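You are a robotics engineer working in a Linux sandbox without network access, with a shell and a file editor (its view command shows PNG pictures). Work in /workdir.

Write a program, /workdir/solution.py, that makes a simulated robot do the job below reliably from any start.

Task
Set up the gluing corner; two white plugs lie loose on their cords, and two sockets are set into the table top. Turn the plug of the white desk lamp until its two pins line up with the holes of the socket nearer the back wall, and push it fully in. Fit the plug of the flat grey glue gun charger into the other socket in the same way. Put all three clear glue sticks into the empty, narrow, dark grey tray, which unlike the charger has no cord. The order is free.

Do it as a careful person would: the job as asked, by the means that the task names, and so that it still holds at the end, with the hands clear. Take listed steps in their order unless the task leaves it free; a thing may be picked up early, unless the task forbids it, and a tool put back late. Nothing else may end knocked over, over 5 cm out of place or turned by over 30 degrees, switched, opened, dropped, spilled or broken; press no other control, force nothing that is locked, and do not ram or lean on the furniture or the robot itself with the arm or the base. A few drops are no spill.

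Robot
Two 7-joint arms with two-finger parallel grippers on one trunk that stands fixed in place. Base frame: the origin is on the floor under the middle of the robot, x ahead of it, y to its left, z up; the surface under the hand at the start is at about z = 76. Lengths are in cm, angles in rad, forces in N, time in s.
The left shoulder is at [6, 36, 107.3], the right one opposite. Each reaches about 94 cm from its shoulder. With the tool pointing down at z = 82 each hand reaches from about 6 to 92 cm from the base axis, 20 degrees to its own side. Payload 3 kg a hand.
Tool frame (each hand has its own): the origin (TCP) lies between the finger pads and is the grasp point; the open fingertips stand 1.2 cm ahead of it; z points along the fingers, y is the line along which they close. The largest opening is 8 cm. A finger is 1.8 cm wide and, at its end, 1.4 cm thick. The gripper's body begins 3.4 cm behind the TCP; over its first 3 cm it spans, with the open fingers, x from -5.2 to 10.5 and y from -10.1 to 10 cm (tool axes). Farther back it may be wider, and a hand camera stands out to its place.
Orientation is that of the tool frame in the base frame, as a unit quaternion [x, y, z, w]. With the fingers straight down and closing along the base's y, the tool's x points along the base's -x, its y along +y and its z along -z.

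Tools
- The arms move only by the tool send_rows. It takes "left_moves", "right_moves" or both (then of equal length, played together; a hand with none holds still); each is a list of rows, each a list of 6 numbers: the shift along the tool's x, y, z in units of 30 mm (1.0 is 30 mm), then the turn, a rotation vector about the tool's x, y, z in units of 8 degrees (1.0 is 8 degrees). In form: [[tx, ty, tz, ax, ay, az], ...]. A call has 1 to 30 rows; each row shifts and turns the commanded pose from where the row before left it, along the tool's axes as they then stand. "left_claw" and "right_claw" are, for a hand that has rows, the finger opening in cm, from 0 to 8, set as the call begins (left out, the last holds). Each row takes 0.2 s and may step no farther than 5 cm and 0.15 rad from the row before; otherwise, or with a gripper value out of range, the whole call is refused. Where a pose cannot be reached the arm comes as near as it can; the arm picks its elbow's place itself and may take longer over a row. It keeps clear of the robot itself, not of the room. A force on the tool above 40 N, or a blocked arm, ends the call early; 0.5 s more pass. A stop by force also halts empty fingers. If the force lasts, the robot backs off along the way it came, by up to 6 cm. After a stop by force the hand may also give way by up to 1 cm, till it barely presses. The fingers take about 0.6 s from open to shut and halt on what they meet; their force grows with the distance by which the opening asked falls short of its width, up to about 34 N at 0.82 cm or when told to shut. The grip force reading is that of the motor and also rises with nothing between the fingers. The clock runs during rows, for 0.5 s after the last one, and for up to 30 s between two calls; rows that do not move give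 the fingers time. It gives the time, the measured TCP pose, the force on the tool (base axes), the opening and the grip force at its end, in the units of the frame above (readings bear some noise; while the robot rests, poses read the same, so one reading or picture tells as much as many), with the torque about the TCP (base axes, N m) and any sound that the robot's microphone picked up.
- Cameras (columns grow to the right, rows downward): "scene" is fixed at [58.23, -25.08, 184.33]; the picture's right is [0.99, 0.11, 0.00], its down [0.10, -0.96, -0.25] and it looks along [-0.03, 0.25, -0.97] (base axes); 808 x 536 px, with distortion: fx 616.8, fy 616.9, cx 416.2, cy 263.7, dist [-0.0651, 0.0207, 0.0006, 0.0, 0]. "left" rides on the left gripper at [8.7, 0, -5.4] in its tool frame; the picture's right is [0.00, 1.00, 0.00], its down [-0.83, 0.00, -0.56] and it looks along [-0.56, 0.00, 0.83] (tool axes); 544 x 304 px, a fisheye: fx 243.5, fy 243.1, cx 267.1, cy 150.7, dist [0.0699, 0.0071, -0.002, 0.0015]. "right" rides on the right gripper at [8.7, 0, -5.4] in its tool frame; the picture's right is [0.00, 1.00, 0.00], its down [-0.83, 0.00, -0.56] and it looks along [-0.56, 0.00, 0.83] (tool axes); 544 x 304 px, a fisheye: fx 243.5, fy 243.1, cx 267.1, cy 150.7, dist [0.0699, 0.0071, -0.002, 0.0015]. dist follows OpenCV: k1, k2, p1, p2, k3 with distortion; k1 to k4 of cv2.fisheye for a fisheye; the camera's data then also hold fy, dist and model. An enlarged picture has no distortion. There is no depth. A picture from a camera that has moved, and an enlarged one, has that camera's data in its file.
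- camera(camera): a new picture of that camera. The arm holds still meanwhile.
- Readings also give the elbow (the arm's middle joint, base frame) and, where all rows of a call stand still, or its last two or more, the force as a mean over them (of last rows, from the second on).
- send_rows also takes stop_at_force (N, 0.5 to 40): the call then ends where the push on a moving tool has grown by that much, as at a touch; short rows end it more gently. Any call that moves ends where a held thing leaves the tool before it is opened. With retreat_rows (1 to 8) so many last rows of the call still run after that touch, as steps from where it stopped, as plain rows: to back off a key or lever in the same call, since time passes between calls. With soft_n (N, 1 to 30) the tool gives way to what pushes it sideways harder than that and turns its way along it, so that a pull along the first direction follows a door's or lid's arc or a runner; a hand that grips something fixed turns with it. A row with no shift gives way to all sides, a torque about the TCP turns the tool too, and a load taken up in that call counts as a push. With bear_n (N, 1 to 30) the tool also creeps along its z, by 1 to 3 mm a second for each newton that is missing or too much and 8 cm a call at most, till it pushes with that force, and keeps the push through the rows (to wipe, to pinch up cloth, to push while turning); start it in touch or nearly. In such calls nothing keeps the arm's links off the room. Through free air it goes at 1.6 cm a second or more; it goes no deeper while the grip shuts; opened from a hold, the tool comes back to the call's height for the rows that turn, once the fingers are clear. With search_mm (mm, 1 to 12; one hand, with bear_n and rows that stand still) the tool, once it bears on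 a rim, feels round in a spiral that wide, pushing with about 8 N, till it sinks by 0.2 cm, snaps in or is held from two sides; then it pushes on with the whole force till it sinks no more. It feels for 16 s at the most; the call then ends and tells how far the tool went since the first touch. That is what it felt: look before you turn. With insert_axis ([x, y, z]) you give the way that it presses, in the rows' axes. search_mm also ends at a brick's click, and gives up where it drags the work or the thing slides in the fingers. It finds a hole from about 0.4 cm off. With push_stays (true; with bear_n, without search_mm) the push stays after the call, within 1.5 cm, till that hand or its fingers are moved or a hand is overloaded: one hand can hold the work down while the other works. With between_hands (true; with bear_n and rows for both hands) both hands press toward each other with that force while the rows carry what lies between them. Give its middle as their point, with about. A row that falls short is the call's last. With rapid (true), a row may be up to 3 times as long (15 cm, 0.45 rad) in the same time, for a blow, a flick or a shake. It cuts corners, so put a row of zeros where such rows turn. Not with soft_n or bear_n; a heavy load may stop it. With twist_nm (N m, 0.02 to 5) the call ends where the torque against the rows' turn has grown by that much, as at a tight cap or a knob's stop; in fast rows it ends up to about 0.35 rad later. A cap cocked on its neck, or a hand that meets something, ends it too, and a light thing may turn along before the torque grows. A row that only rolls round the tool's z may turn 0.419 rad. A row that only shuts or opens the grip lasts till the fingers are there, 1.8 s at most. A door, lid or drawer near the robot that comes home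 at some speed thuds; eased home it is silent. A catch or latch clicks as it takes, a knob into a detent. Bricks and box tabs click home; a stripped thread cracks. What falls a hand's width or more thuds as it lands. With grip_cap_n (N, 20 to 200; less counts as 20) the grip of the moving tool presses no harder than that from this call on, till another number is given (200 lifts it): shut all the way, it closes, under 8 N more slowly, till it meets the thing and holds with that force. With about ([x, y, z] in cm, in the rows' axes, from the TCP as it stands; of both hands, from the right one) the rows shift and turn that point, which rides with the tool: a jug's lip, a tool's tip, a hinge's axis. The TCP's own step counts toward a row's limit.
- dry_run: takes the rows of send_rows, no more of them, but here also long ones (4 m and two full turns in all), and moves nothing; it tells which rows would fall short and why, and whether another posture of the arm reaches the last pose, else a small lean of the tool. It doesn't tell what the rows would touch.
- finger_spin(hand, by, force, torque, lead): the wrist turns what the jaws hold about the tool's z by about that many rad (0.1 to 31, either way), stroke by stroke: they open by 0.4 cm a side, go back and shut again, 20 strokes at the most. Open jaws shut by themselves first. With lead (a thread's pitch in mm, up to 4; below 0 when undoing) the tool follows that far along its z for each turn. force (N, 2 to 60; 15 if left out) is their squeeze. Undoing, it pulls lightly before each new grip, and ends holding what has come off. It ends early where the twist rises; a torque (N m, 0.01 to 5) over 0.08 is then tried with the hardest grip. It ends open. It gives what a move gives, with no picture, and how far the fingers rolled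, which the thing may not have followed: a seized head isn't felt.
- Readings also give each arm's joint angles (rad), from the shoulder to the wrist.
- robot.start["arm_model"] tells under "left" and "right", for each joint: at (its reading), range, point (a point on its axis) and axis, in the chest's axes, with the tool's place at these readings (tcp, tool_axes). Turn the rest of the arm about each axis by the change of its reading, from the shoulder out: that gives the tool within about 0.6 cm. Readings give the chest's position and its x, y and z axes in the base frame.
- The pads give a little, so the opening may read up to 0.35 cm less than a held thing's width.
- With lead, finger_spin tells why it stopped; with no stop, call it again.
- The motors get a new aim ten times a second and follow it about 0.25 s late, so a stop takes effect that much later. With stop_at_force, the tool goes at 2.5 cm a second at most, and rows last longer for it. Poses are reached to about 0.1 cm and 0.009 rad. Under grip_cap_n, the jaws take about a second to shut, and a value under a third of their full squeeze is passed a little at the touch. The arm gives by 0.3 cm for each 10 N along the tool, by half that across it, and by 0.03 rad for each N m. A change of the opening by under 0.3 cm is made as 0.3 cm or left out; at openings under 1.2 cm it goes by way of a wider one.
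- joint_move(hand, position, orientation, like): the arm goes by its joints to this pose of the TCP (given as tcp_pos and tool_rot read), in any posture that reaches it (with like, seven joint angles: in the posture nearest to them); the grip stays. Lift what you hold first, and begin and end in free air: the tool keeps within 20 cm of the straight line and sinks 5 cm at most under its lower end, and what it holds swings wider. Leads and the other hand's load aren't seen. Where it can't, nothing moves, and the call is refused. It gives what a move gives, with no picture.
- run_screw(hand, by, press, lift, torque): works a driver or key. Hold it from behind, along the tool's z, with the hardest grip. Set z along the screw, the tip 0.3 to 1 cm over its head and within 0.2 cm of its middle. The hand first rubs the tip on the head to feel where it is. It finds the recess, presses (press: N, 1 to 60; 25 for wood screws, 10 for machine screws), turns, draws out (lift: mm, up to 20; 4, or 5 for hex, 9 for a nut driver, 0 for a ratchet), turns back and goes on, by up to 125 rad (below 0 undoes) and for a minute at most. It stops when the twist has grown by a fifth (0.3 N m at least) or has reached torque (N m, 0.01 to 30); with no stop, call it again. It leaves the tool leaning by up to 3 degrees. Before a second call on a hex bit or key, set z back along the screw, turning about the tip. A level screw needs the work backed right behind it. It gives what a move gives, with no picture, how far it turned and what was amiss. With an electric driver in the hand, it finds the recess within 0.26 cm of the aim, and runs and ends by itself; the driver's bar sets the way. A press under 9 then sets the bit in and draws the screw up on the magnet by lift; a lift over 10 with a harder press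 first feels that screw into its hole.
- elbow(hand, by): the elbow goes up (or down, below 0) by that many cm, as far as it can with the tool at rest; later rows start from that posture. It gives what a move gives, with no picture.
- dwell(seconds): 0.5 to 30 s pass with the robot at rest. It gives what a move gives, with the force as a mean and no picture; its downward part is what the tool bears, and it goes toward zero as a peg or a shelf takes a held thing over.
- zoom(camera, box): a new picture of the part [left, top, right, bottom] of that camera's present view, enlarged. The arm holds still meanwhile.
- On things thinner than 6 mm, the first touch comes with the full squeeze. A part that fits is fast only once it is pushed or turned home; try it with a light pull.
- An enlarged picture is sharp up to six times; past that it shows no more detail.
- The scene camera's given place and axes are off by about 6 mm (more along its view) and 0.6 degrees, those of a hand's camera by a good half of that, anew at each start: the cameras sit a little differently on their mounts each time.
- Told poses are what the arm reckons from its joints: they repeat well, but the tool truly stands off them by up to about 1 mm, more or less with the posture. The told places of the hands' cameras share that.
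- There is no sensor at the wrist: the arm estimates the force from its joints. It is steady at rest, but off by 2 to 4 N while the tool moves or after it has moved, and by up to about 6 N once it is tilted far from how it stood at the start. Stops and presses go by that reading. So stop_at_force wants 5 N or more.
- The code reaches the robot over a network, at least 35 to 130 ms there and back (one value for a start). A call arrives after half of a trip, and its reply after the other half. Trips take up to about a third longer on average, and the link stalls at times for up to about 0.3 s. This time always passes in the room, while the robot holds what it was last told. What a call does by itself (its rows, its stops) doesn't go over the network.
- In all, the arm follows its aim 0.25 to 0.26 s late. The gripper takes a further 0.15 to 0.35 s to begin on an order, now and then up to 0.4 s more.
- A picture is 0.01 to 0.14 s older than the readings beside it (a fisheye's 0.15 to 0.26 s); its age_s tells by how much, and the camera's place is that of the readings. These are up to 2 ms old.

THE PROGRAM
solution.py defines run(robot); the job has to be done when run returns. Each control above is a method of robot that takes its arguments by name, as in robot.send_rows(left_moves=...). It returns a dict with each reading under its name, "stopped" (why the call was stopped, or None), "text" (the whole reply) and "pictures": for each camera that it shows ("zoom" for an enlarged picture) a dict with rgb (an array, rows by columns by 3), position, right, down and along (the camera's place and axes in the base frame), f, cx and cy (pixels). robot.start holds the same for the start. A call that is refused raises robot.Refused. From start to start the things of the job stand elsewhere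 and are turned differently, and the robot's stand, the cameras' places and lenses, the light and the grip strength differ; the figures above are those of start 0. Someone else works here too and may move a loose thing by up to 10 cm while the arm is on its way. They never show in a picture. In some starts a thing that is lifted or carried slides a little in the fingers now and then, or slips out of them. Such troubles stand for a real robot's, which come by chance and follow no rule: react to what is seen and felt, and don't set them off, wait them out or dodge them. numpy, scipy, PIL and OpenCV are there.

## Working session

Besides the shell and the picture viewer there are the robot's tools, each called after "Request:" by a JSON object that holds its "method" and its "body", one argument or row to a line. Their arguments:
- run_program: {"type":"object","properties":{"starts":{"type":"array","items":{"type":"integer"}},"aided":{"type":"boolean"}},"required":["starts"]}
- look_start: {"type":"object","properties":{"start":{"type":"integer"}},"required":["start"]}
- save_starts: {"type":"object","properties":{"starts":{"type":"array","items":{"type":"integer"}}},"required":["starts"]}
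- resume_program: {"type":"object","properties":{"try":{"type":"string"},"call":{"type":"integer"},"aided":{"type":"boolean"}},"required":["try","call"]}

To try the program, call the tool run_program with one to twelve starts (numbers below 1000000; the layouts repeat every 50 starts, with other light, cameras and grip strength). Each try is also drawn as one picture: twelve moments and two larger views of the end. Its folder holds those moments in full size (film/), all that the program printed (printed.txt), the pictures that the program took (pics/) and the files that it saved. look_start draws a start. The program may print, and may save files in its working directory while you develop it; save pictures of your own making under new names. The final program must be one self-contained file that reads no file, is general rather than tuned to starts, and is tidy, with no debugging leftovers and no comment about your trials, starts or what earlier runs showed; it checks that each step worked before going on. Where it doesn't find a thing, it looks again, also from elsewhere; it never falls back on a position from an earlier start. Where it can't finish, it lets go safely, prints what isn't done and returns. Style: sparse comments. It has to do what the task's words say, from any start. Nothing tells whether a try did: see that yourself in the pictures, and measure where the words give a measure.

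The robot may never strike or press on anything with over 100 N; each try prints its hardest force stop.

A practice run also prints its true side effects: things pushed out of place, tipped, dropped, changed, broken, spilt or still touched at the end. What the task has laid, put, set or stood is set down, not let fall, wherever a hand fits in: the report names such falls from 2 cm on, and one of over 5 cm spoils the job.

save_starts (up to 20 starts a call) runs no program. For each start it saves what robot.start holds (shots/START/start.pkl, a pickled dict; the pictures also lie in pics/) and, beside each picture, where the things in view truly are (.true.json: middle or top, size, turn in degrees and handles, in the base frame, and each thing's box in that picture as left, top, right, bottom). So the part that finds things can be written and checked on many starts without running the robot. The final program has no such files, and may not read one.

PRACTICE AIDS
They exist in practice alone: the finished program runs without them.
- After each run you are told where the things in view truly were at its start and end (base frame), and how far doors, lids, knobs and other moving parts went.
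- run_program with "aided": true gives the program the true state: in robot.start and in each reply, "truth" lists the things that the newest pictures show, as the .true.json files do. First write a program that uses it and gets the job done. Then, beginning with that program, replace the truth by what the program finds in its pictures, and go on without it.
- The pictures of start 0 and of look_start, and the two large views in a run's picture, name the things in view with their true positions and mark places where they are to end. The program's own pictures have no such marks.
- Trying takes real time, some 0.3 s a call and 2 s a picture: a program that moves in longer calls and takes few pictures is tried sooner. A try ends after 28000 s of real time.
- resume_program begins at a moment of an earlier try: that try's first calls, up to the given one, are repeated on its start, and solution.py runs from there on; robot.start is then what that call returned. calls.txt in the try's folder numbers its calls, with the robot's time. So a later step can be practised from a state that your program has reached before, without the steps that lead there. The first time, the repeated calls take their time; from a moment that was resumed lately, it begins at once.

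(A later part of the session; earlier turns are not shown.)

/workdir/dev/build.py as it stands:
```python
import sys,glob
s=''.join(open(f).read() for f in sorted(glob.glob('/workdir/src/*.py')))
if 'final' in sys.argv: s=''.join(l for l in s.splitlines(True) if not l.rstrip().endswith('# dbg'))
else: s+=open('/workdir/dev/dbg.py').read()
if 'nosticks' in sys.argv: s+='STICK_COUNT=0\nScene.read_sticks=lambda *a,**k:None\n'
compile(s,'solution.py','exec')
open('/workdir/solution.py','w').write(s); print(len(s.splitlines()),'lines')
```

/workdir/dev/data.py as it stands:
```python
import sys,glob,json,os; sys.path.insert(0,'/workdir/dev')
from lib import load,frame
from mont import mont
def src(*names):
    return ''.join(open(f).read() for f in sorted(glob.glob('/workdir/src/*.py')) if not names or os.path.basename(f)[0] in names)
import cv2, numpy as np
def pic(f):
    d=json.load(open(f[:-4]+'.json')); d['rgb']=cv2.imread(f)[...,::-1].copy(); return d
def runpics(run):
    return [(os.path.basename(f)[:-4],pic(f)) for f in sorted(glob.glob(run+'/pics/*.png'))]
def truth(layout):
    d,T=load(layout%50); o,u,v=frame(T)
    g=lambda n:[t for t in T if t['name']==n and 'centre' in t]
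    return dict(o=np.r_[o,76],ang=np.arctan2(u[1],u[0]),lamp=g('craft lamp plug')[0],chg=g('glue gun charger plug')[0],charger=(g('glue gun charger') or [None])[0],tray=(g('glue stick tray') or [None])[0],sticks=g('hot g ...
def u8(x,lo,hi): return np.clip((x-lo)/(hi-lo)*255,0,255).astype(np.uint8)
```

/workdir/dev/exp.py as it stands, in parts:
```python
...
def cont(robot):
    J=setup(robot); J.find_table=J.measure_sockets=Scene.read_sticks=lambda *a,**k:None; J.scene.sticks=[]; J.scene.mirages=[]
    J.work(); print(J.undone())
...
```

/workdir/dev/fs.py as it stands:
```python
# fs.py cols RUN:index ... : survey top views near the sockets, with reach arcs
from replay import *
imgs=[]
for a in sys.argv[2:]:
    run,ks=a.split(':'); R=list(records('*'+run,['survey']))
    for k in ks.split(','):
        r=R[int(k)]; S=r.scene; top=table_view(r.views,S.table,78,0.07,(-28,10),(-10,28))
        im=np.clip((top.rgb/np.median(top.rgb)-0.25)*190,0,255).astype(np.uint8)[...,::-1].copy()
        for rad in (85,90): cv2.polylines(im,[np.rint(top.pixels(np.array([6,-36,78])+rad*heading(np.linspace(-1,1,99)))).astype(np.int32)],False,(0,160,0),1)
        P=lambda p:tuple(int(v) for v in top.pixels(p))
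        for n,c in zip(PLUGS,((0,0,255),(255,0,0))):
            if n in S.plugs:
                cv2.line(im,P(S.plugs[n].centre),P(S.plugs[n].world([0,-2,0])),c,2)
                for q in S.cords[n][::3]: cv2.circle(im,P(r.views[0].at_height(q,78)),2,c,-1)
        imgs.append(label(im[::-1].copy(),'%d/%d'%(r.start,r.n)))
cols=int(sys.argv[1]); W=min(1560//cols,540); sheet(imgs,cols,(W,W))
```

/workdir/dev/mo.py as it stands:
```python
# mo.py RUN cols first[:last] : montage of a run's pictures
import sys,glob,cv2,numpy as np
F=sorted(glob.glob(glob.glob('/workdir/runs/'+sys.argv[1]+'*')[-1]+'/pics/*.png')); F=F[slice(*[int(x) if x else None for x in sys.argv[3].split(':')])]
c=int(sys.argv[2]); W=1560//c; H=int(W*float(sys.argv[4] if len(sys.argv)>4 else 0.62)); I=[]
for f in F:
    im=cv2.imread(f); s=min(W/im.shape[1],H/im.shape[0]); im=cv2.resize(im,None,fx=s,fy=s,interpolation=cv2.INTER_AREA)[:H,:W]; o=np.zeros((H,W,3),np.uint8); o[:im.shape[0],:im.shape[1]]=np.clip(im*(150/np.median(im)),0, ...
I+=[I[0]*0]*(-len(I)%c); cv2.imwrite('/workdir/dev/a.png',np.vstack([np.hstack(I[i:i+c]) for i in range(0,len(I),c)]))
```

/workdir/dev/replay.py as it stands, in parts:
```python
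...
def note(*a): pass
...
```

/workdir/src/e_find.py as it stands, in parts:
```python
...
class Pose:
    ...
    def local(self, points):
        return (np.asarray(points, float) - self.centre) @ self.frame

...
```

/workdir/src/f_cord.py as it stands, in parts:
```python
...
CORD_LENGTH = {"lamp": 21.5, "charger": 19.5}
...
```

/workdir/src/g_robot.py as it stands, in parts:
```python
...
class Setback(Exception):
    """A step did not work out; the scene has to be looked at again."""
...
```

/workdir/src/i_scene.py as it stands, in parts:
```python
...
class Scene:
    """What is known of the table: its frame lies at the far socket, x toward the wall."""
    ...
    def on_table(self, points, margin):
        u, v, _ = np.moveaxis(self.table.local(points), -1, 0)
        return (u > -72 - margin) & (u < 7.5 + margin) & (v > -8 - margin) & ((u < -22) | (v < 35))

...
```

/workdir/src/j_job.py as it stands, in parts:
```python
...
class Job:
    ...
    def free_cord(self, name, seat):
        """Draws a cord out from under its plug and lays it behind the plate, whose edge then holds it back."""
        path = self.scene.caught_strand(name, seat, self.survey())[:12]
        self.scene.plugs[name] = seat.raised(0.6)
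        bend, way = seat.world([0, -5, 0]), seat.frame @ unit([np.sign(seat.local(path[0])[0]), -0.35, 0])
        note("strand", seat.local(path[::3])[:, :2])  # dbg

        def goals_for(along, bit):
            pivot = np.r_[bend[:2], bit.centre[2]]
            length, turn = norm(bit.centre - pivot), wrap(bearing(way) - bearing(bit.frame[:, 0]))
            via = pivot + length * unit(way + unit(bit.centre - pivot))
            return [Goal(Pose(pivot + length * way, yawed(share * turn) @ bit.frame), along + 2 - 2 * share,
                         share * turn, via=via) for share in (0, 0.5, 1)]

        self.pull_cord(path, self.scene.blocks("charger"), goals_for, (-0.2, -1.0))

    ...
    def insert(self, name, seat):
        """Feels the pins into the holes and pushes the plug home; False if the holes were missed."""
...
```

View /workdir/dev/a.png

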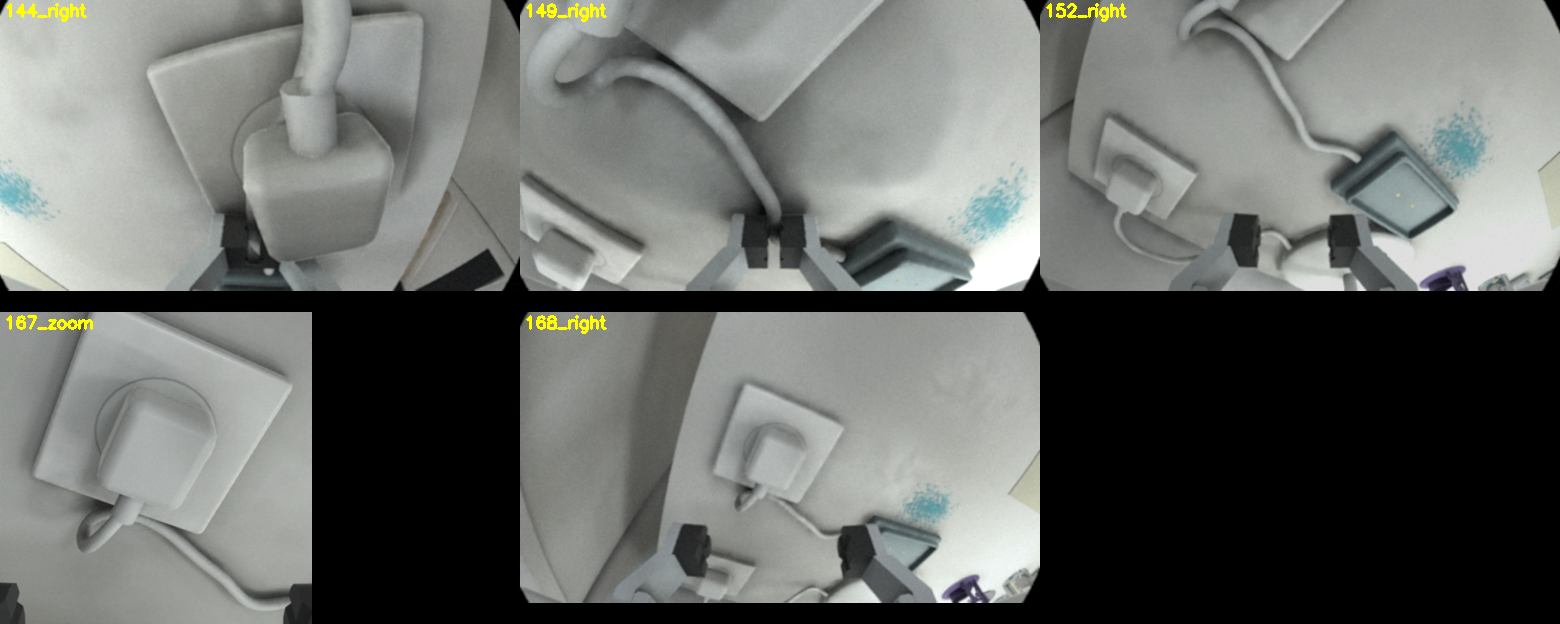

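```bash
cd /workdir && python3 - <<'E'
import sys; sys.path.insert(0,'dev'); from ed import *
sub(J,'''        note("strand", seat.local(path[::3])[:, :2])  # dbg
''','''        note("strand", seat.local(path[::3])[:, :2])  # dbg
        if not self.scene.on_table(bend + CORD_LENGTH[name] * way, 0):
            raise Setback("the plug stands on its cord")
''')
E
sed -n 288,308p src/j_job.py; python3 dev/build.py nosticks; cat dev/sum.sh dev/sl.sh
```

```text
    def recover(self):
        """Puts back what a hand still holds, and lifts the hands off the table."""
        if self.load:
            self.put_back()
        self.load = None
        for arm in self.rig.arms:
            if arm.pose.centre[2] < TABLE_Z + 8:
                arm.go(arm.pose.centre + HOVER * UP, pace=0.5)

    # -- plugs

    def plug_goals(self, endings, plug):
        """The ways for a plug into its socket: upright, a little aslant, or pivoted at the plate's edge first."""
        outward, across, _ = self.scene.table.frame.T
        goals = []
        for ending in endings:
            seat = ending.seat
            turn = ending.turn - wrap(bearing(plug.frame[:, 0]) - bearing(ending.start.frame[:, 0]))
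            cost = ending.cost + 6 * sum(max(difference(seat, jam)) < 1.5 for jam in self.jams)

2579 lines
#!/bin/bash
# sum.sh BATCH: steps and setbacks of each run
for d in /workdir/runs/$1*; do echo "== $(basename $d): $(grep "STEP\|SETBACK\|\] pivot \|passed its limit\|left the tool\|press lean\|searched" $d/log.txt | sed 's/^\[\([0-9]*\) [0-9]*s\] */\1:/; s/STEP //; s/SETBACK /!/; s/stopped:.*limit at \([0-9]*\) N.*/\1N/; s/stopped:.*left the tool.*/SLIP/; s/pivot tilt.*/pivot/; s/press lean.*/press/' | tr '\n' ' ')"; grep -h "Not done\|Giving\|Error" $d/printed.txt; done
#!/bin/bash
# sl.sh RUN : short log
f=$(ls -d /workdir/runs/$1*| head -1)/log.txt
grep "STEP\|SETBACK\|\] plan\|\] tug\|\] pinch\|TRUTH craft\|stopped\|leant\|\] pivoted\|\] pressed\|\] end \|plug seen${2:+\|$2}" $f | grep -v "stopped.*touch\|stopped.*stop_at" | sed 's/      TRUTH craft lamp plug/ T/; s/      TRUTH glue gun charger plug/ Tc/; s/stopped: stopped in//; s/(right hand): the force on the tool//; s/ [0-9]*s\]/]/; s/plan right/plan/' | cut -c1-120
```

Request:
{"method": "run_program", "body": {
  "starts": [305],
  "aided": true
}}

```text
start 305: the program ran to its end; ended at 751 s after 456 calls; force stops 0; side effects: none; picture: runs/039_start305/film.png
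truly, at the start (base frame, cm): glue gun charger plug middle [67.6, 2.5, 78.1], turned 169.0 degrees; socket middle [74.8, -16.9, 75.8], turned -87.0 degrees; craft lamp plug middle [85.9, -12.4, 78.0], turned -101.0 degrees; socket middle [94.2, -15.9, 75.8], turned -87.0 degrees; hot glue stick middle [42.0, 3.2, 76.3], turned 132.0 degrees; glue stick tray top [29.6, 19.0, 76.2], turned 108.0 degrees; hot glue stick middle [27.6, -10.4, 76.3], turned -132.0 degrees; hot glue stick middle [41.2, 20.8, 76.3], turned -51.0 degrees; silicone glue mat middle [56.1, 24.7, 76.1], turned -84.0 degrees; polishing cloth middle [74.4, -53.2, 88.3], its own corners [[60.9, -40.8, 88.3], [61.9, -65.7, 88.3], [87.1, -65.0, 88.3], [86.1, -40.1, 88.4]], 100% lying open; glue stick tray middle [29.6, 19.0, 76.9], turned 108.0 degrees; glue gun switch middle [34.1, 48.5, 89.1], slid to 0.0 (shut 0.0, open 0.7); lamp arm middle [83.0, 30.3, 117.2], turned to -60.0 degrees (shut -60.0, open 60.0); spray paint button middle [94.0, -38.9, 104.4], slid to -0.0 (shut 0.0, open 0.2); cordless glue gun middle [34.3, 44.8, 82.4], turned -87.0 degrees; silver spray paint middle [94.0, -38.9, 95.8], turned -87.0 degrees
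truly, at the end (base frame, cm): glue gun charger plug middle [74.8, -16.9, 77.2], turned -87.0 degrees; socket middle [74.8, -16.9, 75.8], turned -87.0 degrees; craft lamp plug middle [94.2, -15.8, 77.8], turned 93.0 degrees; socket middle [94.2, -15.9, 75.8], turned -87.0 degrees; hot glue stick middle [42.0, 3.2, 76.3], turned 132.0 degrees; glue stick tray top [29.6, 19.0, 76.2], turned 108.0 degrees; hot glue stick middle [27.6, -10.4, 76.3], turned -132.0 degrees; hot glue stick middle [41.2, 20.8, 76.3], turned -51.0 degrees; glue gun switch middle [34.1, 48.5, 89.1], slid to 0.0 (shut 0.0, open 0.7); cordless glue gun middle [34.3, 44.8, 82.4], turned -87.0 degrees; jewelled butterfly candle holder middle [55.5, 59.4, 77.8], turned 157.0 degrees; four-stone rhinestone strip middle [50.9, 64.9, 76.1], turned 109.0 degrees; four-stone rhinestone strip middle [51.4, 65.2, 76.1], turned 107.0 degrees; four-stone rhinestone strip middle [50.2, 66.9, 76.1], turned 109.0 degrees; four-stone rhinestone strip middle [50.7, 67.2, 76.1], turned 111.0 degrees; four-stone rhinestone strip middle [51.3, 67.4, 76.1], turned 108.0 degrees
truly, parts that move: glue gun switch slides from 0 (shut) to 7 (open) mm: 0 at the start, 0 to 0 on the way, 0 at the end; lamp arm turns from -60 (shut) to 60 (open) degrees: -60 at the start, -60 to -60 on the way, -60 at the end; spray paint button slides from 0 (shut) to 2 (open) mm: -0 at the start, -0 to -0 on the way, -0 at the end; lamp key slides from 0 (shut) to 2 (open) mm: -0 at the start, -0 to -0 on the way, -0 at the end; glue gun trigger slides from 0 (shut) to 8 (open) mm: -0 at the start, -0 to -0 on the way, -0 at the end
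Setback (lamp): the cord cannot be reached
Setback (lamp): the cord cannot be reached
Setback (lamp): the cord cannot be reached
Setback (lamp): the cord cannot be reached
Setback (lamp): the plug stands on its cord
Setback (lamp): the plug stands on its cord
Not done: the lamp's plug is not in its socket
```

```bash
cd /workdir && dev/sl.sh 039 'strand\|endings\|glow' | head -70; cd dev; python3 fs.py 4 039_start305:0,1,2,3,4,5,6,7
```

```text
[16]  T err [-0.13 0.02 0.06] z 78.00 yaw err 0.82 tilt 27.08 true 25
[16] STEP charger
[16] endings 6.26 ((-75 31.03 28.45 [-30.76 6.50]) (285 28.66 26.20 [-19.50 19.00]) (105 10.20 6.26 [-29.00 16.45]) (-25
[16] plan 0.87 grasp [0.00 0.00 0.70] -10.00 skew 0.00 goal [-19.50 -0.00 1.20] turn 103.55
[18] plug seen [0.49 -0.12 0.33] 0.50 6.68
[18] plan 0.34 grasp [0.00 0.00 0.70] 0.00 skew 0.00 goal [-19.50 -0.00 1.20] turn 103.56
[41] end 1.87 [4.74 1.91 6.39] True
[51] glow 0.00
[51]  T err [-0.12 0.10 0.05] z 78.00 yaw err 1.35 tilt 28.17 true 24
[51] STEP lamp
[51] endings 0.36 ((-168 10.42 10.42 [-4.30 2.03]) (192 34.13 34.13 [-4.30 2.03]) (12 0.36 0.36 [-4.30 2.03]) (-348 66.5
[51] plan 19.50 grasp [-0.00 -0.60 0.55] 0.00 skew -22.00 goal [-6.39 -0.00 1.99] turn 15.39
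[53] plug seen [0.08 0.01 0.02] 0.56 23.91
[53]  T err [-0.10 0.06 0.04] z 78.00 yaw err -0.07 tilt 23.91 true 24
[53] plan 18.51 grasp [-0.00 -0.60 0.55] 10.00 skew -22.00 goal [-6.39 -0.00 1.99] turn 14.86
[57]  T err [0.05 -0.10 0.29] z 78.10 yaw err -0.10 tilt 25.10 true 23
[59]  T err [0.00 -0.02 0.06] z 80.50 yaw err -0.47 tilt 20.46 true 22
[61]  T err [-0.02 0.03 0.03] z 80.20 yaw err -0.37 tilt 14.40 true 17
[63] pivoted [-15.71 0.28 6.43] [-0.37 0.07 0.42] lean [28.33 33.68] rel [-4.75 -34.10 0.12]
[66]  T err [0.03 -0.04 -0.04] z 80.70 yaw err 0.18 tilt 10.35 true 13
[70]  T err [0.14 0.06 -0.04] z 82.20 yaw err 0.60 tilt 1.57 true 4
[72]  T err [0.05 -0.00 -0.01] z 80.60 yaw err 0.16 tilt 1.37 true 4
[75]     row 6  changed by as much as was asked; the commanded pose now l
[76]     row 2 (right hand): it sank and bears again, or is held from two sides; the commanded pose is now t
[81]  T err [-0.01 -0.03 0.06] z 77.70 yaw err 0.70 tilt 1.24 true 2
[81] end 1.29 [8.61 2.20 -1.30] False
[87]     row 9  changed by as much as was asked; the commanded pose now l
[98] pressed [0.16 -0.17 0.63] False
[101]  T err [-0.05 -0.02 0.22] z 77.60 yaw err 0.36 tilt 0.00 true 2
[110]  T err [-0.32 0.07 1.44] z 77.60 yaw err 0.68 tilt 8.31 true 2
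[110] strand [[-2.74 -0.04] [-4.15 0.44] [-5.63 0.64] [-7.08 0.35]]
[110] SETBACK the cord cannot be reached
[117]  T err [-0.79 0.04 1.31] z 77.60 yaw err 179.16 tilt 24.94 true 2
[117] STEP lamp
[117] endings 14.00 ((1 14.00 14.00 [-0.17 0.04]) (-359 54.53 54.53 [-0.17 0.04]) (-179 21.53 21.53 [-0.17 0.04]) (181 2
[117] plan 28.35 grasp [-0.67 2.51 0.50] 52.00 skew 0.00 goal [-9.32 0.58 1.91] turn 0.00
[120] plug seen [0.50 -0.04 -0.85] 0.40 0.00
[120]  T err [0.10 -0.00 0.37] z 77.60 yaw err 0.25 tilt 0.00 true 2
[120] plan 22.93 grasp [-0.00 -1.10 0.42] 45.00 skew 0.00 goal [0.00 0.00 1.20] turn -0.13
[124]  T err [-0.01 0.03 0.01] z 77.70 yaw err 0.37 tilt 1.32 true 2
[126]  T err [0.01 0.03 0.07] z 80.10 yaw err 0.56 tilt 1.33 true 2
[130]  T err [0.03 0.02 0.02] z 82.10 yaw err 0.14 tilt 1.71 true 3
[132]  T err [0.08 -0.04 0.08] z 80.60 yaw err 0.09 tilt 0.80 true 2
[136]     row 7  changed by as much as was asked; the commanded pose now l
[142]  T err [-0.01 -0.00 0.05] z 77.80 yaw err 0.21 tilt 2.54 true 2
[142] end 1.20 [2.68 1.51 0.99] False
[157] pressed [0.01 -0.34 0.43] False
[160]  T err [-0.09 -0.03 0.01] z 77.50 yaw err 0.33 tilt 0.00 true 2
[169]  T err [-0.34 -0.06 1.61] z 77.50 yaw err -0.95 tilt 12.87 true 2
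[169] strand [[-2.71 -0.25] [-4.09 0.34] [-5.51 0.73] [-6.95 0.33]]
[169] SETBACK the cord cannot be reached
[176]  T err [-0.36 0.12 1.55] z 77.50 yaw err 0.53 tilt 7.95 true 2
[176] STEP lamp
[176] endings 14.00 ((180 18.23 18.23 [-0.22 0.07]) (-180 29.08 29.08 [-0.22 0.07]) (0 14.00 14.00 [-0.22 0.07]) (360 43
[176] plan 20.83 grasp [-0.00 -1.10 0.42] 39.00 skew 0.00 goal [-0.26 -0.00 1.19] turn -0.20
[178] plug seen [0.43 -0.06 -1.53] 0.46 0.00
[178]  T err [-0.06 0.02 0.01] z 77.50 yaw err 0.66 tilt 0.00 true 2
[178] plan 22.32 grasp [-0.00 -1.50 0.32] 45.00 skew 0.00 goal [0.00 0.00 1.20] turn -0.54
[182]  T err [-0.01 0.05 0.03] z 77.50 yaw err 0.22 tilt 0.74 true 2
[184]  T err [0.00 0.03 0.02] z 79.90 yaw err 0.43 tilt 0.46 true 2
[188]  T err [-0.09 -0.04 -0.04] z 82.20 yaw err -0.06 tilt 3.57 true 2
[190]  T err [-0.05 0.02 0.03] z 80.60 yaw err 0.11 tilt 1.60 true 1
[194]     row 6  changed by as much as was asked; the commanded pose now l
[195]     row 2 (right hand): it sank and bears again, or is held from two sides; the commanded pose is now t
[198]    text: the right forearm leant on something, up to 5 N
[199]    text: the right forearm leant on something, up to 5 N
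[200]  T err [-0.01 0.05 0.05] z 77.80 yaw err 0.24 tilt 0.87 true 2
[200] end 1.20 [11.57 3.13 0.52] False
[217] pressed [0.19 -0.04 0.50] False
[220]  T err [-0.08 -0.07 0.07] z 77.70 yaw err 0.34 tilt 0.00 true 2
```

View /workdir/dev/a.png

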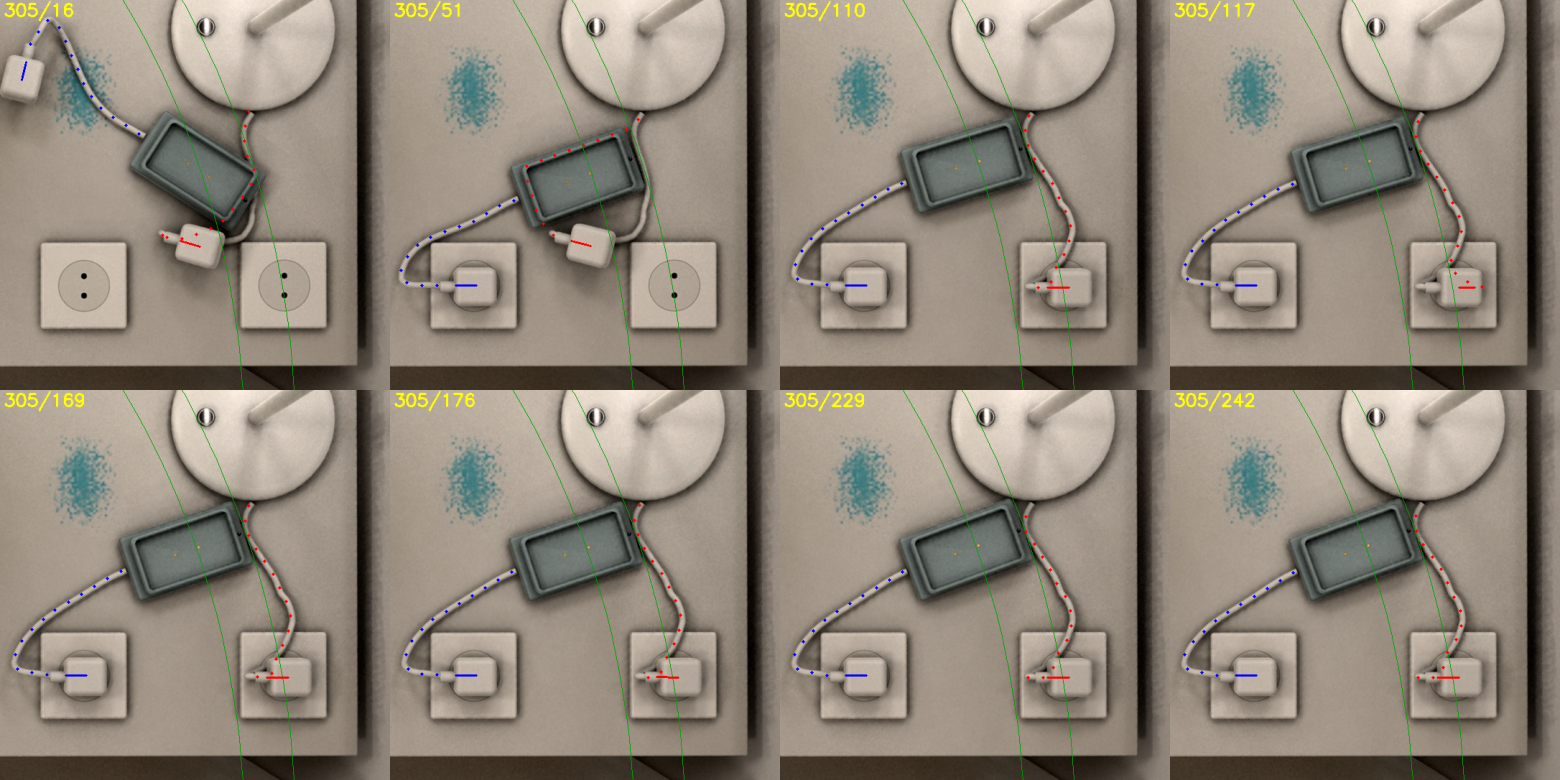

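```bash
cd /workdir && grep "STEP\|SETBACK\|\] plan\|endings\|pressed\|strand" runs/039_start305/log.txt | tail -n +22 | cut -c1-200; cd dev; python3 fs.py 4 039_start305:8,9,10,12
```

```text
[178 291s] plan right 22.32 grasp [-0.00 -1.50 0.32] 45.00 skew 0.00 goal [0.00 0.00 1.20] turn -0.54
[217 348s] pressed [0.19 -0.04 0.50] False
[229 358s] strand [[-2.71 -0.25] [-4.09 0.34] [-5.56 0.64] [-7.01 0.34]]
[229 358s] SETBACK the cord cannot be reached
[242 382s] STEP lamp
[242 382s] endings 14.00 ((179 18.22 18.22 [-0.19 0.05]) (-181 27.70 27.70 [-0.19 0.05]) (-1 14.00 14.00 [-0.19 0.05]) (359 43.75 43.75 [-0.19 0.05]))
[242 382s] plan right 26.99 grasp [-0.00 -1.10 0.42] 39.00 skew 0.00 goal [-0.26 -0.00 1.19] turn -0.38
[244 401s] plan right 29.03 grasp [-0.00 -1.10 0.42] 45.00 skew 0.00 goal [0.00 0.00 1.20] turn -0.23
[286 459s] pressed [0.07 -0.30 0.51] False
[298 469s] strand [[-2.71 -0.25] [-4.09 0.34] [-5.53 0.73] [-6.98 0.44]]
[298 469s] SETBACK the cord cannot be reached
[305 469s] STEP lamp
[305 469s] endings 14.00 ((180 18.00 18.00 [-0.22 0.06]) (-180 28.34 28.34 [-0.22 0.06]) (0 14.00 14.00 [-0.22 0.06]) (360 43.35 43.35 [-0.22 0.06]))
[305 469s] plan right 31.58 grasp [-0.00 -1.00 0.40] 42.00 skew 0.00 goal [-9.43 0.61 2.19] turn -30.00
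[307 502s] plan right 29.28 grasp [-0.00 -2.60 0.50] 32.00 skew 0.00 goal [-12.01 0.69 2.20] turn 30.00
[324 526s] STEP lamp
[324 526s] endings 14.22 ((-166 18.14 18.14 [-5.28 0.18]) (194 17.05 17.05 [-5.28 0.18]) (14 14.22 14.22 [-5.28 0.18]) (-346 56.98 54.56 [-16.45 9.50]))
[324 526s] plan right 21.42 grasp [0.00 1.50 0.32] -20.00 skew 0.00 goal [-6.39 -0.00 1.99] turn 193.60
[326 543s] plan right 21.18 grasp [0.00 1.50 0.32] -20.00 skew 0.00 goal [-6.39 -0.00 1.99] turn 193.51
[372 613s] pressed [0.17 -0.17 0.77] False
[384 622s] strand [[2.66 2.51] [3.94 3.27] [5.35 3.75] [6.77 4.24]]
[384 622s] SETBACK the plug stands on its cord
[392 622s] STEP lamp
[392 622s] endings 6.92 ((1 14.00 14.00 [-0.18 0.10]) (-359 41.06 41.06 [-0.18 0.10]) (-179 8.08 8.08 [-0.18 0.10]) (181 6.92 6.92 [-0.18 0.10]))
[392 622s] plan right 41.15 grasp [-0.54 2.03 0.50] 52.00 skew 0.00 goal [-9.35 0.69 1.98] turn -30.00
[395 658s] plan right 22.74 grasp [0.00 1.50 0.32] 45.00 skew 0.00 goal [0.00 0.00 1.20] turn 0.23
[434 714s] pressed [0.08 -0.14 0.77] False
[447 724s] strand [[2.06 2.53] [3.43 3.12] [4.88 3.52] [6.25 4.11]]
[447 724s] SETBACK the plug stands on its cord
```

View /workdir/dev/a.png

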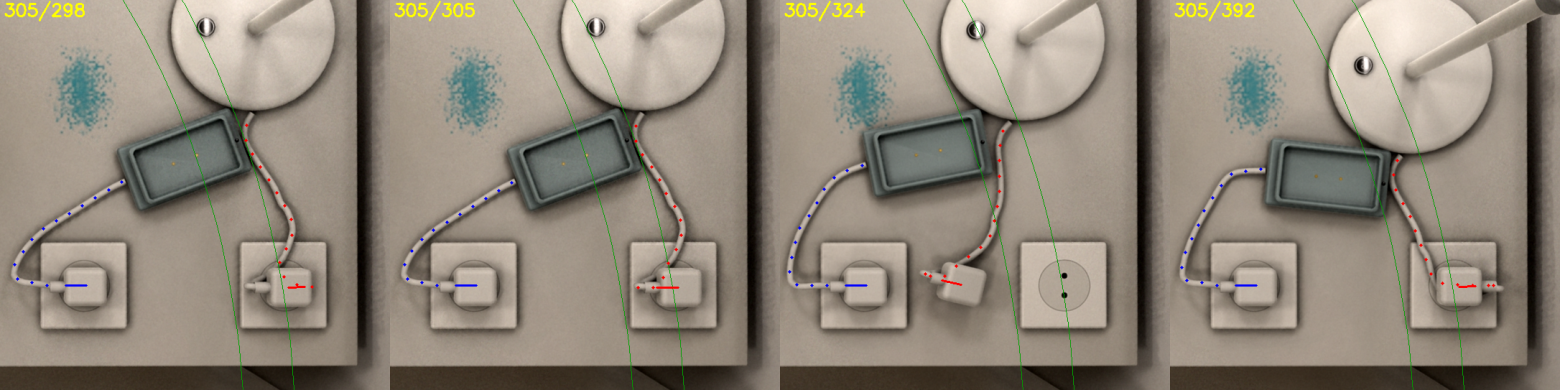

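```bash
cd /workdir && grep "STEP\|SETBACK\|\] plan\|pressed" runs/023_start305/log.txt | cut -c1-150 | tail -24; sed -n 44,56p runs/039_start305/calls.txt | cut -c1-120; grep -c . runs/039_start305/calls.txt; grep "^\[51 " runs/039_start305/log.txt | head -3 | cut -c1-100
```

```text
[219 356s] SETBACK the plug does not go fully in
[230 363s] STEP lamp
[230 363s] plan right 22.92 grasp [-0.00 -1.10 0.42] 39.00 skew 0.00 goal [-0.26 -0.00 1.19] turn -0.49
[232 383s] plan right 23.59 grasp [-0.00 -1.10 0.42] 45.00 skew 0.00 goal [0.00 0.00 1.20] turn -0.30
[266 433s] pressed [0.19 -0.28 0.54] False
[269 435s] SETBACK the plug does not go fully in
[283 452s] STEP lamp
[283 452s] plan right 28.98 grasp [-0.00 -1.10 0.42] 39.00 skew 0.00 goal [-0.26 -0.00 1.19] turn -0.53
[285 472s] plan right 31.11 grasp [-0.00 -1.50 0.32] 45.00 skew 0.00 goal [0.00 0.00 1.20] turn -0.36
[318 519s] pressed [0.18 0.05 0.60] False
[321 522s] SETBACK the plug does not go fully in
[331 530s] STEP lamp
[331 530s] plan right 34.43 grasp [-0.00 -1.00 0.40] 42.00 skew 0.00 goal [-12.25 0.84 3.11] turn -30.00
[333 549s] plan right 37.46 grasp [-0.00 -1.10 0.42] 45.00 skew 0.00 goal [0.00 0.00 1.20] turn -0.43
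[370 599s] pressed [0.39 0.18 0.60] False
[373 601s] SETBACK the plug does not go fully in
[383 609s] STEP lamp
[383 609s] plan right 34.53 grasp [-0.00 -1.00 0.40] 42.00 skew 0.00 goal [-12.29 0.79 3.13] turn -30.00
[385 630s] plan right 38.93 grasp [-0.00 -1.00 0.40] 42.00 skew 0.00 goal [-12.17 0.62 1.82] turn -30.00
[403 651s] STEP lamp
[403 651s] plan right 21.46 grasp [0.00 1.10 0.42] -10.00 skew 0.00 goal [-6.39 0.00 1.99] turn 228.61
[405 669s] plan right 26.21 grasp [0.00 1.50 0.32] -20.00 skew 0.00 goal [-6.39 0.00 1.99] turn 228.51
[452 746s] pressed [-0.08 0.01 1.04] False
[455 748s] SETBACK the plug does not go fully in
44 69.4 s send_rows
45 69.5 s camera
46 69.5 s zoom
47 69.6 s zoom
48 69.7 s zoom
49 69.7 s zoom
50 69.8 s zoom
51 69.8 s zoom
52 86.9 s send_rows
53 86.9 s zoom
54 89.8 s send_rows
55 91.5 s send_rows
56 93.2 s send_rows
456
[51 69s] lamps (((-3.40 25.40 -0.90) -178 0.85) ((-28.80 -19.00 11.10) -124 0.40))
[51 69s] glow 0.00
[51 69s] boxes (2.01 0.88 1.35) (1.05 1.60 0.71)
```

```bash
cd /workdir && cat > dev/e10.py <<'E'

def run(robot):
    old = Scene.endings
    def endings(self, name, shoulder):
        E = [e for e in old(self, name, shoulder) if -3.5 < e.turn < -2]
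        return [e._replace(cost=0.0) for e in E] or old(self, name, shoulder)
    Scene.endings = endings
    steps = Job.steps
    Job.steps = lambda self: steps(self) if self.failures["lamp"] < 1 else []
    cont(robot)
E
python3 dev/exp.py dev/e10.py 039_start305 1
```

```text
(no output)
```

Request:
{"method": "resume_program", "body": {
  "try": "039_start305",
  "call": 44,
  "aided": true
}}

```text
start 305: the program ran to its end; ended at 157 s after 53 calls; force stops 0; side effects: none; picture: runs/040_start305/film.png
truly, at the start (base frame, cm): glue gun charger plug middle [67.6, 2.5, 78.1], turned 169.0 degrees; socket middle [74.8, -16.9, 75.8], turned -87.0 degrees; craft lamp plug middle [85.9, -12.4, 78.0], turned -101.0 degrees; socket middle [94.2, -15.9, 75.8], turned -87.0 degrees; hot glue stick middle [42.0, 3.2, 76.3], turned 132.0 degrees; glue stick tray top [29.6, 19.0, 76.2], turned 108.0 degrees; hot glue stick middle [27.6, -10.4, 76.3], turned -132.0 degrees; hot glue stick middle [41.2, 20.8, 76.3], turned -51.0 degrees; silicone glue mat middle [56.1, 24.7, 76.1], turned -84.0 degrees; polishing cloth middle [74.4, -53.2, 88.3], its own corners [[60.9, -40.8, 88.3], [61.9, -65.7, 88.3], [87.1, -65.0, 88.3], [86.1, -40.1, 88.4]], 100% lying open; glue stick tray middle [29.6, 19.0, 76.9], turned 108.0 degrees; glue gun switch middle [34.1, 48.5, 89.1], slid to 0.0 (shut 0.0, open 0.7); lamp arm middle [83.0, 30.3, 117.2], turned to -60.0 degrees (shut -60.0, open 60.0); spray paint button middle [94.0, -38.9, 104.4], slid to -0.0 (shut 0.0, open 0.2); cordless glue gun middle [34.3, 44.8, 82.4], turned -87.0 degrees; silver spray paint middle [94.0, -38.9, 95.8], turned -87.0 degrees
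truly, at the end (base frame, cm): glue gun charger plug middle [74.8, -16.9, 77.2], turned -87.0 degrees; socket middle [74.8, -16.9, 75.8], turned -87.0 degrees; craft lamp plug middle [84.1, -13.2, 78.1], turned -118.0 degrees; socket middle [94.2, -15.9, 75.8], turned -87.0 degrees; hot glue stick middle [42.0, 3.2, 76.3], turned 132.0 degrees; glue stick tray top [29.6, 19.0, 76.2], turned 108.0 degrees; hot glue stick middle [27.6, -10.4, 76.3], turned -132.0 degrees; hot glue stick middle [41.2, 20.8, 76.3], turned -51.0 degrees; glue gun switch middle [34.1, 48.5, 89.1], slid to 0.0 (shut 0.0, open 0.7); cordless glue gun middle [34.3, 44.8, 82.4], turned -87.0 degrees; jewelled butterfly candle holder middle [55.5, 59.4, 77.8], turned 157.0 degrees; polishing cloth middle [74.4, -53.2, 88.3], its own corners [[60.9, -40.8, 88.3], [61.9, -65.7, 88.3], [87.1, -65.0, 88.3], [86.1, -40.1, 88.4]], 100% lying open; large rhinestone sheet middle [53.5, 69.0, 76.0], turned -69.0 degrees; silicone glue mat middle [56.1, 24.7, 76.1], turned -84.0 degrees; tweezers middle [49.3, 76.8, 76.5], turned 10.0 degrees; tweezers leg middle [48.6, 77.1, 76.4], turned to -0.0 degrees (shut 0.0, open 4.0)
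truly, parts that move: glue gun switch slides from 0 (shut) to 7 (open) mm: 0 at the start, 0 to 0 on the way, 0 at the end; lamp arm turns from -60 (shut) to 60 (open) degrees: -60 at the start, -60 to -60 on the way, -60 at the end; spray paint button slides from 0 (shut) to 2 (open) mm: -0 at the start, -0 to -0 on the way, -0 at the end; lamp key slides from 0 (shut) to 2 (open) mm: -0 at the start, -0 to -0 on the way, -0 at the end; tweezers leg turns from 0 (shut) to 4 (open) degrees: -0 at the start, -0 to -0 on the way, -0 at the end; glue gun trigger slides from 0 (shut) to 8 (open) mm: -0 at the start, -0 to -0 on the way, -0 at the end
Setback (lamp): the thing cannot be carried there in this grasp
["the lamp's plug is not in its socket"]
```

```bash
cd /workdir && dev/sl.sh 040 'strand\|endings'; python3 dev/mo.py 040_start305 6 -24: 0.8
```

```text
[7]  T err [-0.12 0.09 0.05] z 78.00 yaw err 1.30 tilt 28.22 true 24
[7] STEP lamp
[7] endings 0.36 ((-168 10.42 10.42 [-4.30 2.03]) (192 34.12 34.12 [-4.30 2.03]) (12 0.36 0.36 [-4.30 2.03]) (-348 66.53
[7] plan 31.25 grasp [0.00 0.00 0.40] 20.00 skew 0.00 goal [-10.84 2.06 1.86] turn 0.00
[10] plug seen [0.28 -0.17 0.11] 0.38 25.01
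[10]  T err [0.11 -0.09 0.13] z 78.00 yaw err 1.06 tilt 25.01 true 24
[10] plan 30.68 grasp [0.00 0.00 0.40] 0.00 skew 0.00 goal [-10.57 1.87 1.93] turn 0.00
[15]     row 3 (right hand): the held thing left the tool; the commanded pose is now the measured one
[26]  T err [-0.13 0.06 0.03] z 78.20 yaw err 1.06 tilt 30.76 true 29
[26] STEP lamp
[26] endings 14.23 ((-154 24.08 24.08 [-5.35 1.61]) (206 18.07 18.07 [-5.35 1.61]) (26 14.23 14.23 [-5.35 1.61]) (-334 5
[26] plan 18.01 grasp [0.00 1.50 0.32] -30.00 skew 0.00 goal [-0.26 -0.00 1.19] turn -153.94
[28] plug seen [-0.01 0.06 -0.11] 0.41 27.04
[28]  T err [-0.19 0.09 -0.11] z 78.20 yaw err -0.29 tilt 27.04 true 29
[28] plan 20.27 grasp [0.00 1.10 0.42] -30.00 skew -11.00 goal [-0.26 -0.00 1.19] turn -151.58
[32]  T err [-0.07 0.05 0.12] z 78.10 yaw err -2.57 tilt 26.49 true 27
[34]  T err [-0.04 0.09 0.02] z 80.70 yaw err -3.07 tilt 26.89 true 27
[34] SETBACK the thing cannot be carried there in this grasp
[48]  T err [-0.15 0.07 0.07] z 78.10 yaw err 2.15 tilt 29.89 true 27
```

View /workdir/dev/a.png

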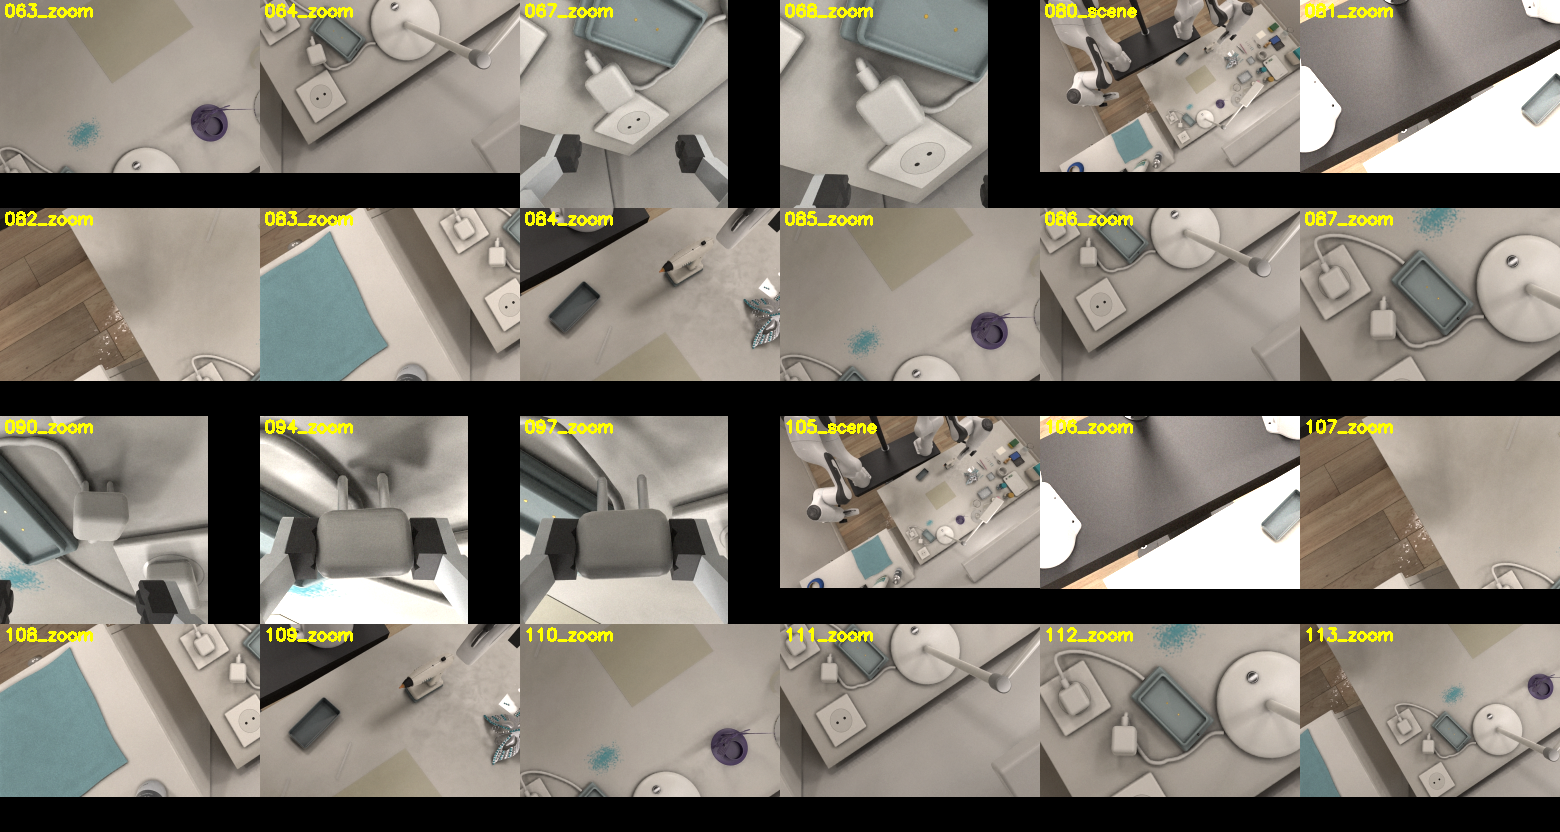

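```bash
cd /workdir && grep "^\[3[2-4] " runs/040_start305/log.txt | cut -c1-200; cat dev/replay.py | head -60; cat dev/t_end.py | head -40; sed -n 1,60p src/b_kin.py
```

```text
[32 129s] held [-0.78 -0.01 0.79] was [-0.81 -0.01 0.93] [-0.36 0.47 -1.67] 0.35
[32 129s]       TRUTH craft lamp plug err [-0.07 0.05 0.12] z 78.10 yaw err -2.57 tilt 26.49 true 27
[34 131s] held [-0.80 0.02 0.83] was [-0.78 -0.01 0.79] [1.05 0.04 0.38] 0.40
[34 131s]       TRUTH craft lamp plug err [-0.04 0.09 0.02] z 80.70 yaw err -3.07 tilt 26.89 true 27
[34 131s] carry cost 11.80 54.86 turn -142.24
[34 131s] SETBACK the thing cannot be carried there in this grasp
import sys,time,pickle,types; sys.path.insert(0,'/workdir/dev')
from data import *
exec(src())
def note(*a): pass
check=dump=note_call=note
np.set_printoptions(precision=2,suppress=True,linewidth=170)
def records(pattern,kinds):
    for run in sorted(glob.glob(f'/workdir/runs/{pattern}')):
        if not os.path.exists(run+'/dump.pkl'): continue
        if not os.path.exists(run+'/keys.json'):
            json.dump({int(cv2.imread(f)[::7,::11].astype(int).sum()):f for f in glob.glob(run+'/pics/*.png')},open(run+'/keys.json','w'))
        keys=json.load(open(run+'/keys.json'))
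        def make(x):
            t,v=x
            if t=='view':
                o=View.__new__(View); vars(o).update(v); o.cache={}; o.file=keys[str(v['key'])]; o.rgb=cv2.imread(o.file)[...,::-1].copy(); return o
            if t=='pose': return Pose(*v)
            if t=='scene':
                o=Scene(make(v['table'])); vars(o).update({k:make(w) for k,w in v.items()}); return o
            if t=='dict': return {k:make(w) for k,w in v.items()}
            if t=='list': return [make(w) for w in v]
            return v
        with open(run+'/dump.pkl','rb') as f:
            while True:
                try: kind,n,tr,things=pickle.load(f)
                except EOFError: break
                if kind in kinds:
                    try: r=types.SimpleNamespace(**make(things))
                    except (KeyError,TypeError): break
                    r.kind,r.n,r.truth,r.run=kind,n,tr or [],os.path.basename(run); r.start=int(run.split('start')[-1]); yield r
def nearest(r,name,p):
    T=[t for t in r.truth if t['name'].endswith(name) and 'centre' in t and t.get('size')]
    return min(T,key=lambda t:norm(np.array(t['centre'])-p)) if T else None
def draw_plug(view,pose,img=None,colour=(0,0,255)):
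    img=view.rgb[...,::-1].copy() if img is None else img
    pts,w=FINE_PLUG.outline(pose.local(view.position)[None])[:2]
    for p in view.project(pose.world(pts[0][w[0]>0])): cv2.circle(img,(int(round(p[0])),int(round(p[1]))),1,colour,-1)
    return img
def sheet(imgs,cols,size=(400,400),out='/workdir/dev/a.png'):
    imgs=[cv2.resize(i,size,interpolation=cv2.INTER_AREA) for i in imgs]; imgs+=[imgs[0]*0]*(-len(imgs)%cols)
    cv2.imwrite(out,np.vstack([np.hstack(imgs[i:i+cols]) for i in range(0,len(imgs),cols)]))
def label(img,text,s=0.8): cv2.putText(img,str(text),(5,int(28*s)),0,s,(0,255,255),2); return img
from replay import *
class FR:
    def __init__(s,d): s.start=d
def setup(i):
    T=truth(i); J=Job(FR(T['start'])); table=Pose(T['o']+[0,0,.9],yawed(T['ang'])); S=J.scene=Scene(table)
    V=Survey(None,[View(T['start']['pictures']['scene'])])
    P=[Pose(np.r_[T[k]['centre'][:2],79.05],yawed(np.radians(T[k]['yaw'])),0.9) for k in ('lamp','chg')]
    S.plugs=dict(zip(PLUGS,P)); S.plugs_in=lambda v:P
    S.read_lamp(V)
    if 'lamp' not in S.devices and i!=48: S.devices['lamp']=Pose(table.world([-3,25,-.9]),table.frame@yawed(np.pi))
    if T['charger']:
        c=Pose(T['charger']['centre'],yawed(np.radians(T['charger']['yaw']))); S.devices['charger']=c
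    else: S.read_boxes(V)
    if T['tray']: S.tray=Pose(T['tray']['centre'],yawed(np.radians(T['tray']['yaw'])))
    S.read_plugs(V)
    for n,p in zip(PLUGS,P):
        if S.plugs.get(n) is not p: S.plugs[n]=p; S.cords[n]=np.zeros((0,3))
    return J,S,V
def one(i):
    J,S,V=setup(i); top=table_view(V,S.table,77.5,0.15,(-60,10),(-18,32))
    im=np.clip((top.rgb/np.median(top.rgb)-0.3)*220,0,255).astype(np.uint8)[...,::-1].copy()
    P=lambda pts:np.rint(top.pixels(pts)).astype(np.int32); out=[]
    for n,col in zip(PLUGS,((0,0,255),(255,0,0))):
        t=time.time(); En=S.endings(n,J.rig.arms[0].chain.shoulder); C,tr,c=Scene.endings.__globals__['DEBUG']; w,k=np.unravel_index(c.argmin(),c.shape)
        j=C.joints(tr[:,w,k]); cv2.polylines(im,[P(j[-1])],False,col,2); cv2.polylines(im,[P(j[0])],False,(0,200,255),1)
        if n=='charger':
            cv2.polylines(im,[P(j[:,-1])],False,(0,160,0),2); f=Pose(j[-1,-1],yawed(tr[-1,w,k,-1]))
            cv2.polylines(im,[P(f.world(CHARGER_HALF*[[1,1,0],[1,-1,0],[-1,-1,0],[-1,1,0]]))],True,col,1)
        if k: cv2.polylines(im,[P(j[:,0])],False,(255,0,255),1)
        out.append('%s %.1f: '%(n[0],c.min())+' '.join('%d%s=%.0f'%(np.degrees(e.turn),'v'*(e.via is not None),e.cost) for e in sorted(En,key=lambda e:e.cost)[:4]))
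    return label(im[::-1].copy(),i,1.1),'%d '%i+' | '.join(out)+' %.1fs'%(time.time()-t)
if __name__=='__main__':
    from multiprocessing import Pool
    with Pool(2) as p: R=p.map(one,eval(sys.argv[1]))
    print('\n'.join(r[1] for r in R)); cols=int(sys.argv[2]); W=1560//cols; sheet([r[0] for r in R],cols,(W,W*50//70))
# ---------------------------------------------------------------- arm model

class Chain:
    """Kinematics of one arm, for whole batches of postures."""

    def __init__(self, model, chest):
        self.zero = np.array(model["at"])
        self.low, self.high = np.array(model["range"]).T
        self.points = np.array(model["point"]) + chest
        self.axes = unit(model["axis"])
        self.tcp = np.array(model["tcp"]) + chest
        self.frame = Rotation.from_matrix(np.array(model["tool_axes"]).T).as_matrix()
        self.shoulder = self.points[1]
        cross = np.cross(self.axes[:, None], np.eye(3)).transpose(0, 2, 1)
        self.cross, self.cross2 = cross, cross @ cross

    def forward(self, q):
        R, t = np.tile(np.eye(3), (len(q), 1, 1)), np.zeros((len(q), 3))
        sin, cos = np.sin(q - self.zero), np.cos(q - self.zero)
        points, axes = [], []
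        for i in range(7):
            points.append(R @ self.points[i] + t)
            axes.append(R @ self.axes[i])
            R = R @ (np.eye(3) + sin[:, i, None, None] * self.cross[i]
                     + (1 - cos[:, i, None, None]) * self.cross2[i])
            t = points[-1] - R @ self.points[i]
        return R @ self.tcp + t, R @ self.frame, np.stack(points, 1), np.stack(axes, 1)

    def track(self, q, p, R, rounds=3):
        """Least-change joint steps toward a pose, as the arm itself takes them."""
        low, high = self.low + 0.03, self.high - 0.03
        low[3] = 0.47
        for k in range(rounds + 1):
            now_p, now_R, points, axes = self.forward(q)
            slip = np.cross(now_R, R, axis=1).sum(2) / 2
            error = np.concatenate([(p - now_p) / 100, slip], 1)
            if k == rounds:
                return q, np.maximum(norm(p - now_p), 20 * norm(slip))
            J = inv(np.concatenate([np.cross(axes, now_p[:, None] - points) / 100, axes], 2))
            for _ in range(2):
                solved = np.linalg.solve(J @ inv(J) + 2e-5 * np.eye(6), error[..., None])
                step = (inv(J) @ solved)[..., 0]
                free = ((q > low) | (step > 0)) & ((q < high) | (step < 0))
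                if free.all():
                    break
                J = J * free[:, None]
            step *= np.minimum(1, 0.25 / (np.abs(step).max(1, keepdims=True) + 1e-9))
            q = np.clip(q + step, low, high)

    def overturn(self, wrist):
        """How far these angles of the last joint lie beyond its range."""
        return np.maximum(self.low[6] - wrist, wrist - self.high[6])

    def spare_reach(self, p, R):
        """How much farther the arm could stretch with the tool at this pose."""
        z = R[..., 2]
        d = self.shoulder - p + 20.7 * z
        along = dot(d, z)
        return 71.95 - np.hypot(along, norm(d - along[..., None] * z) - 8.8)
```

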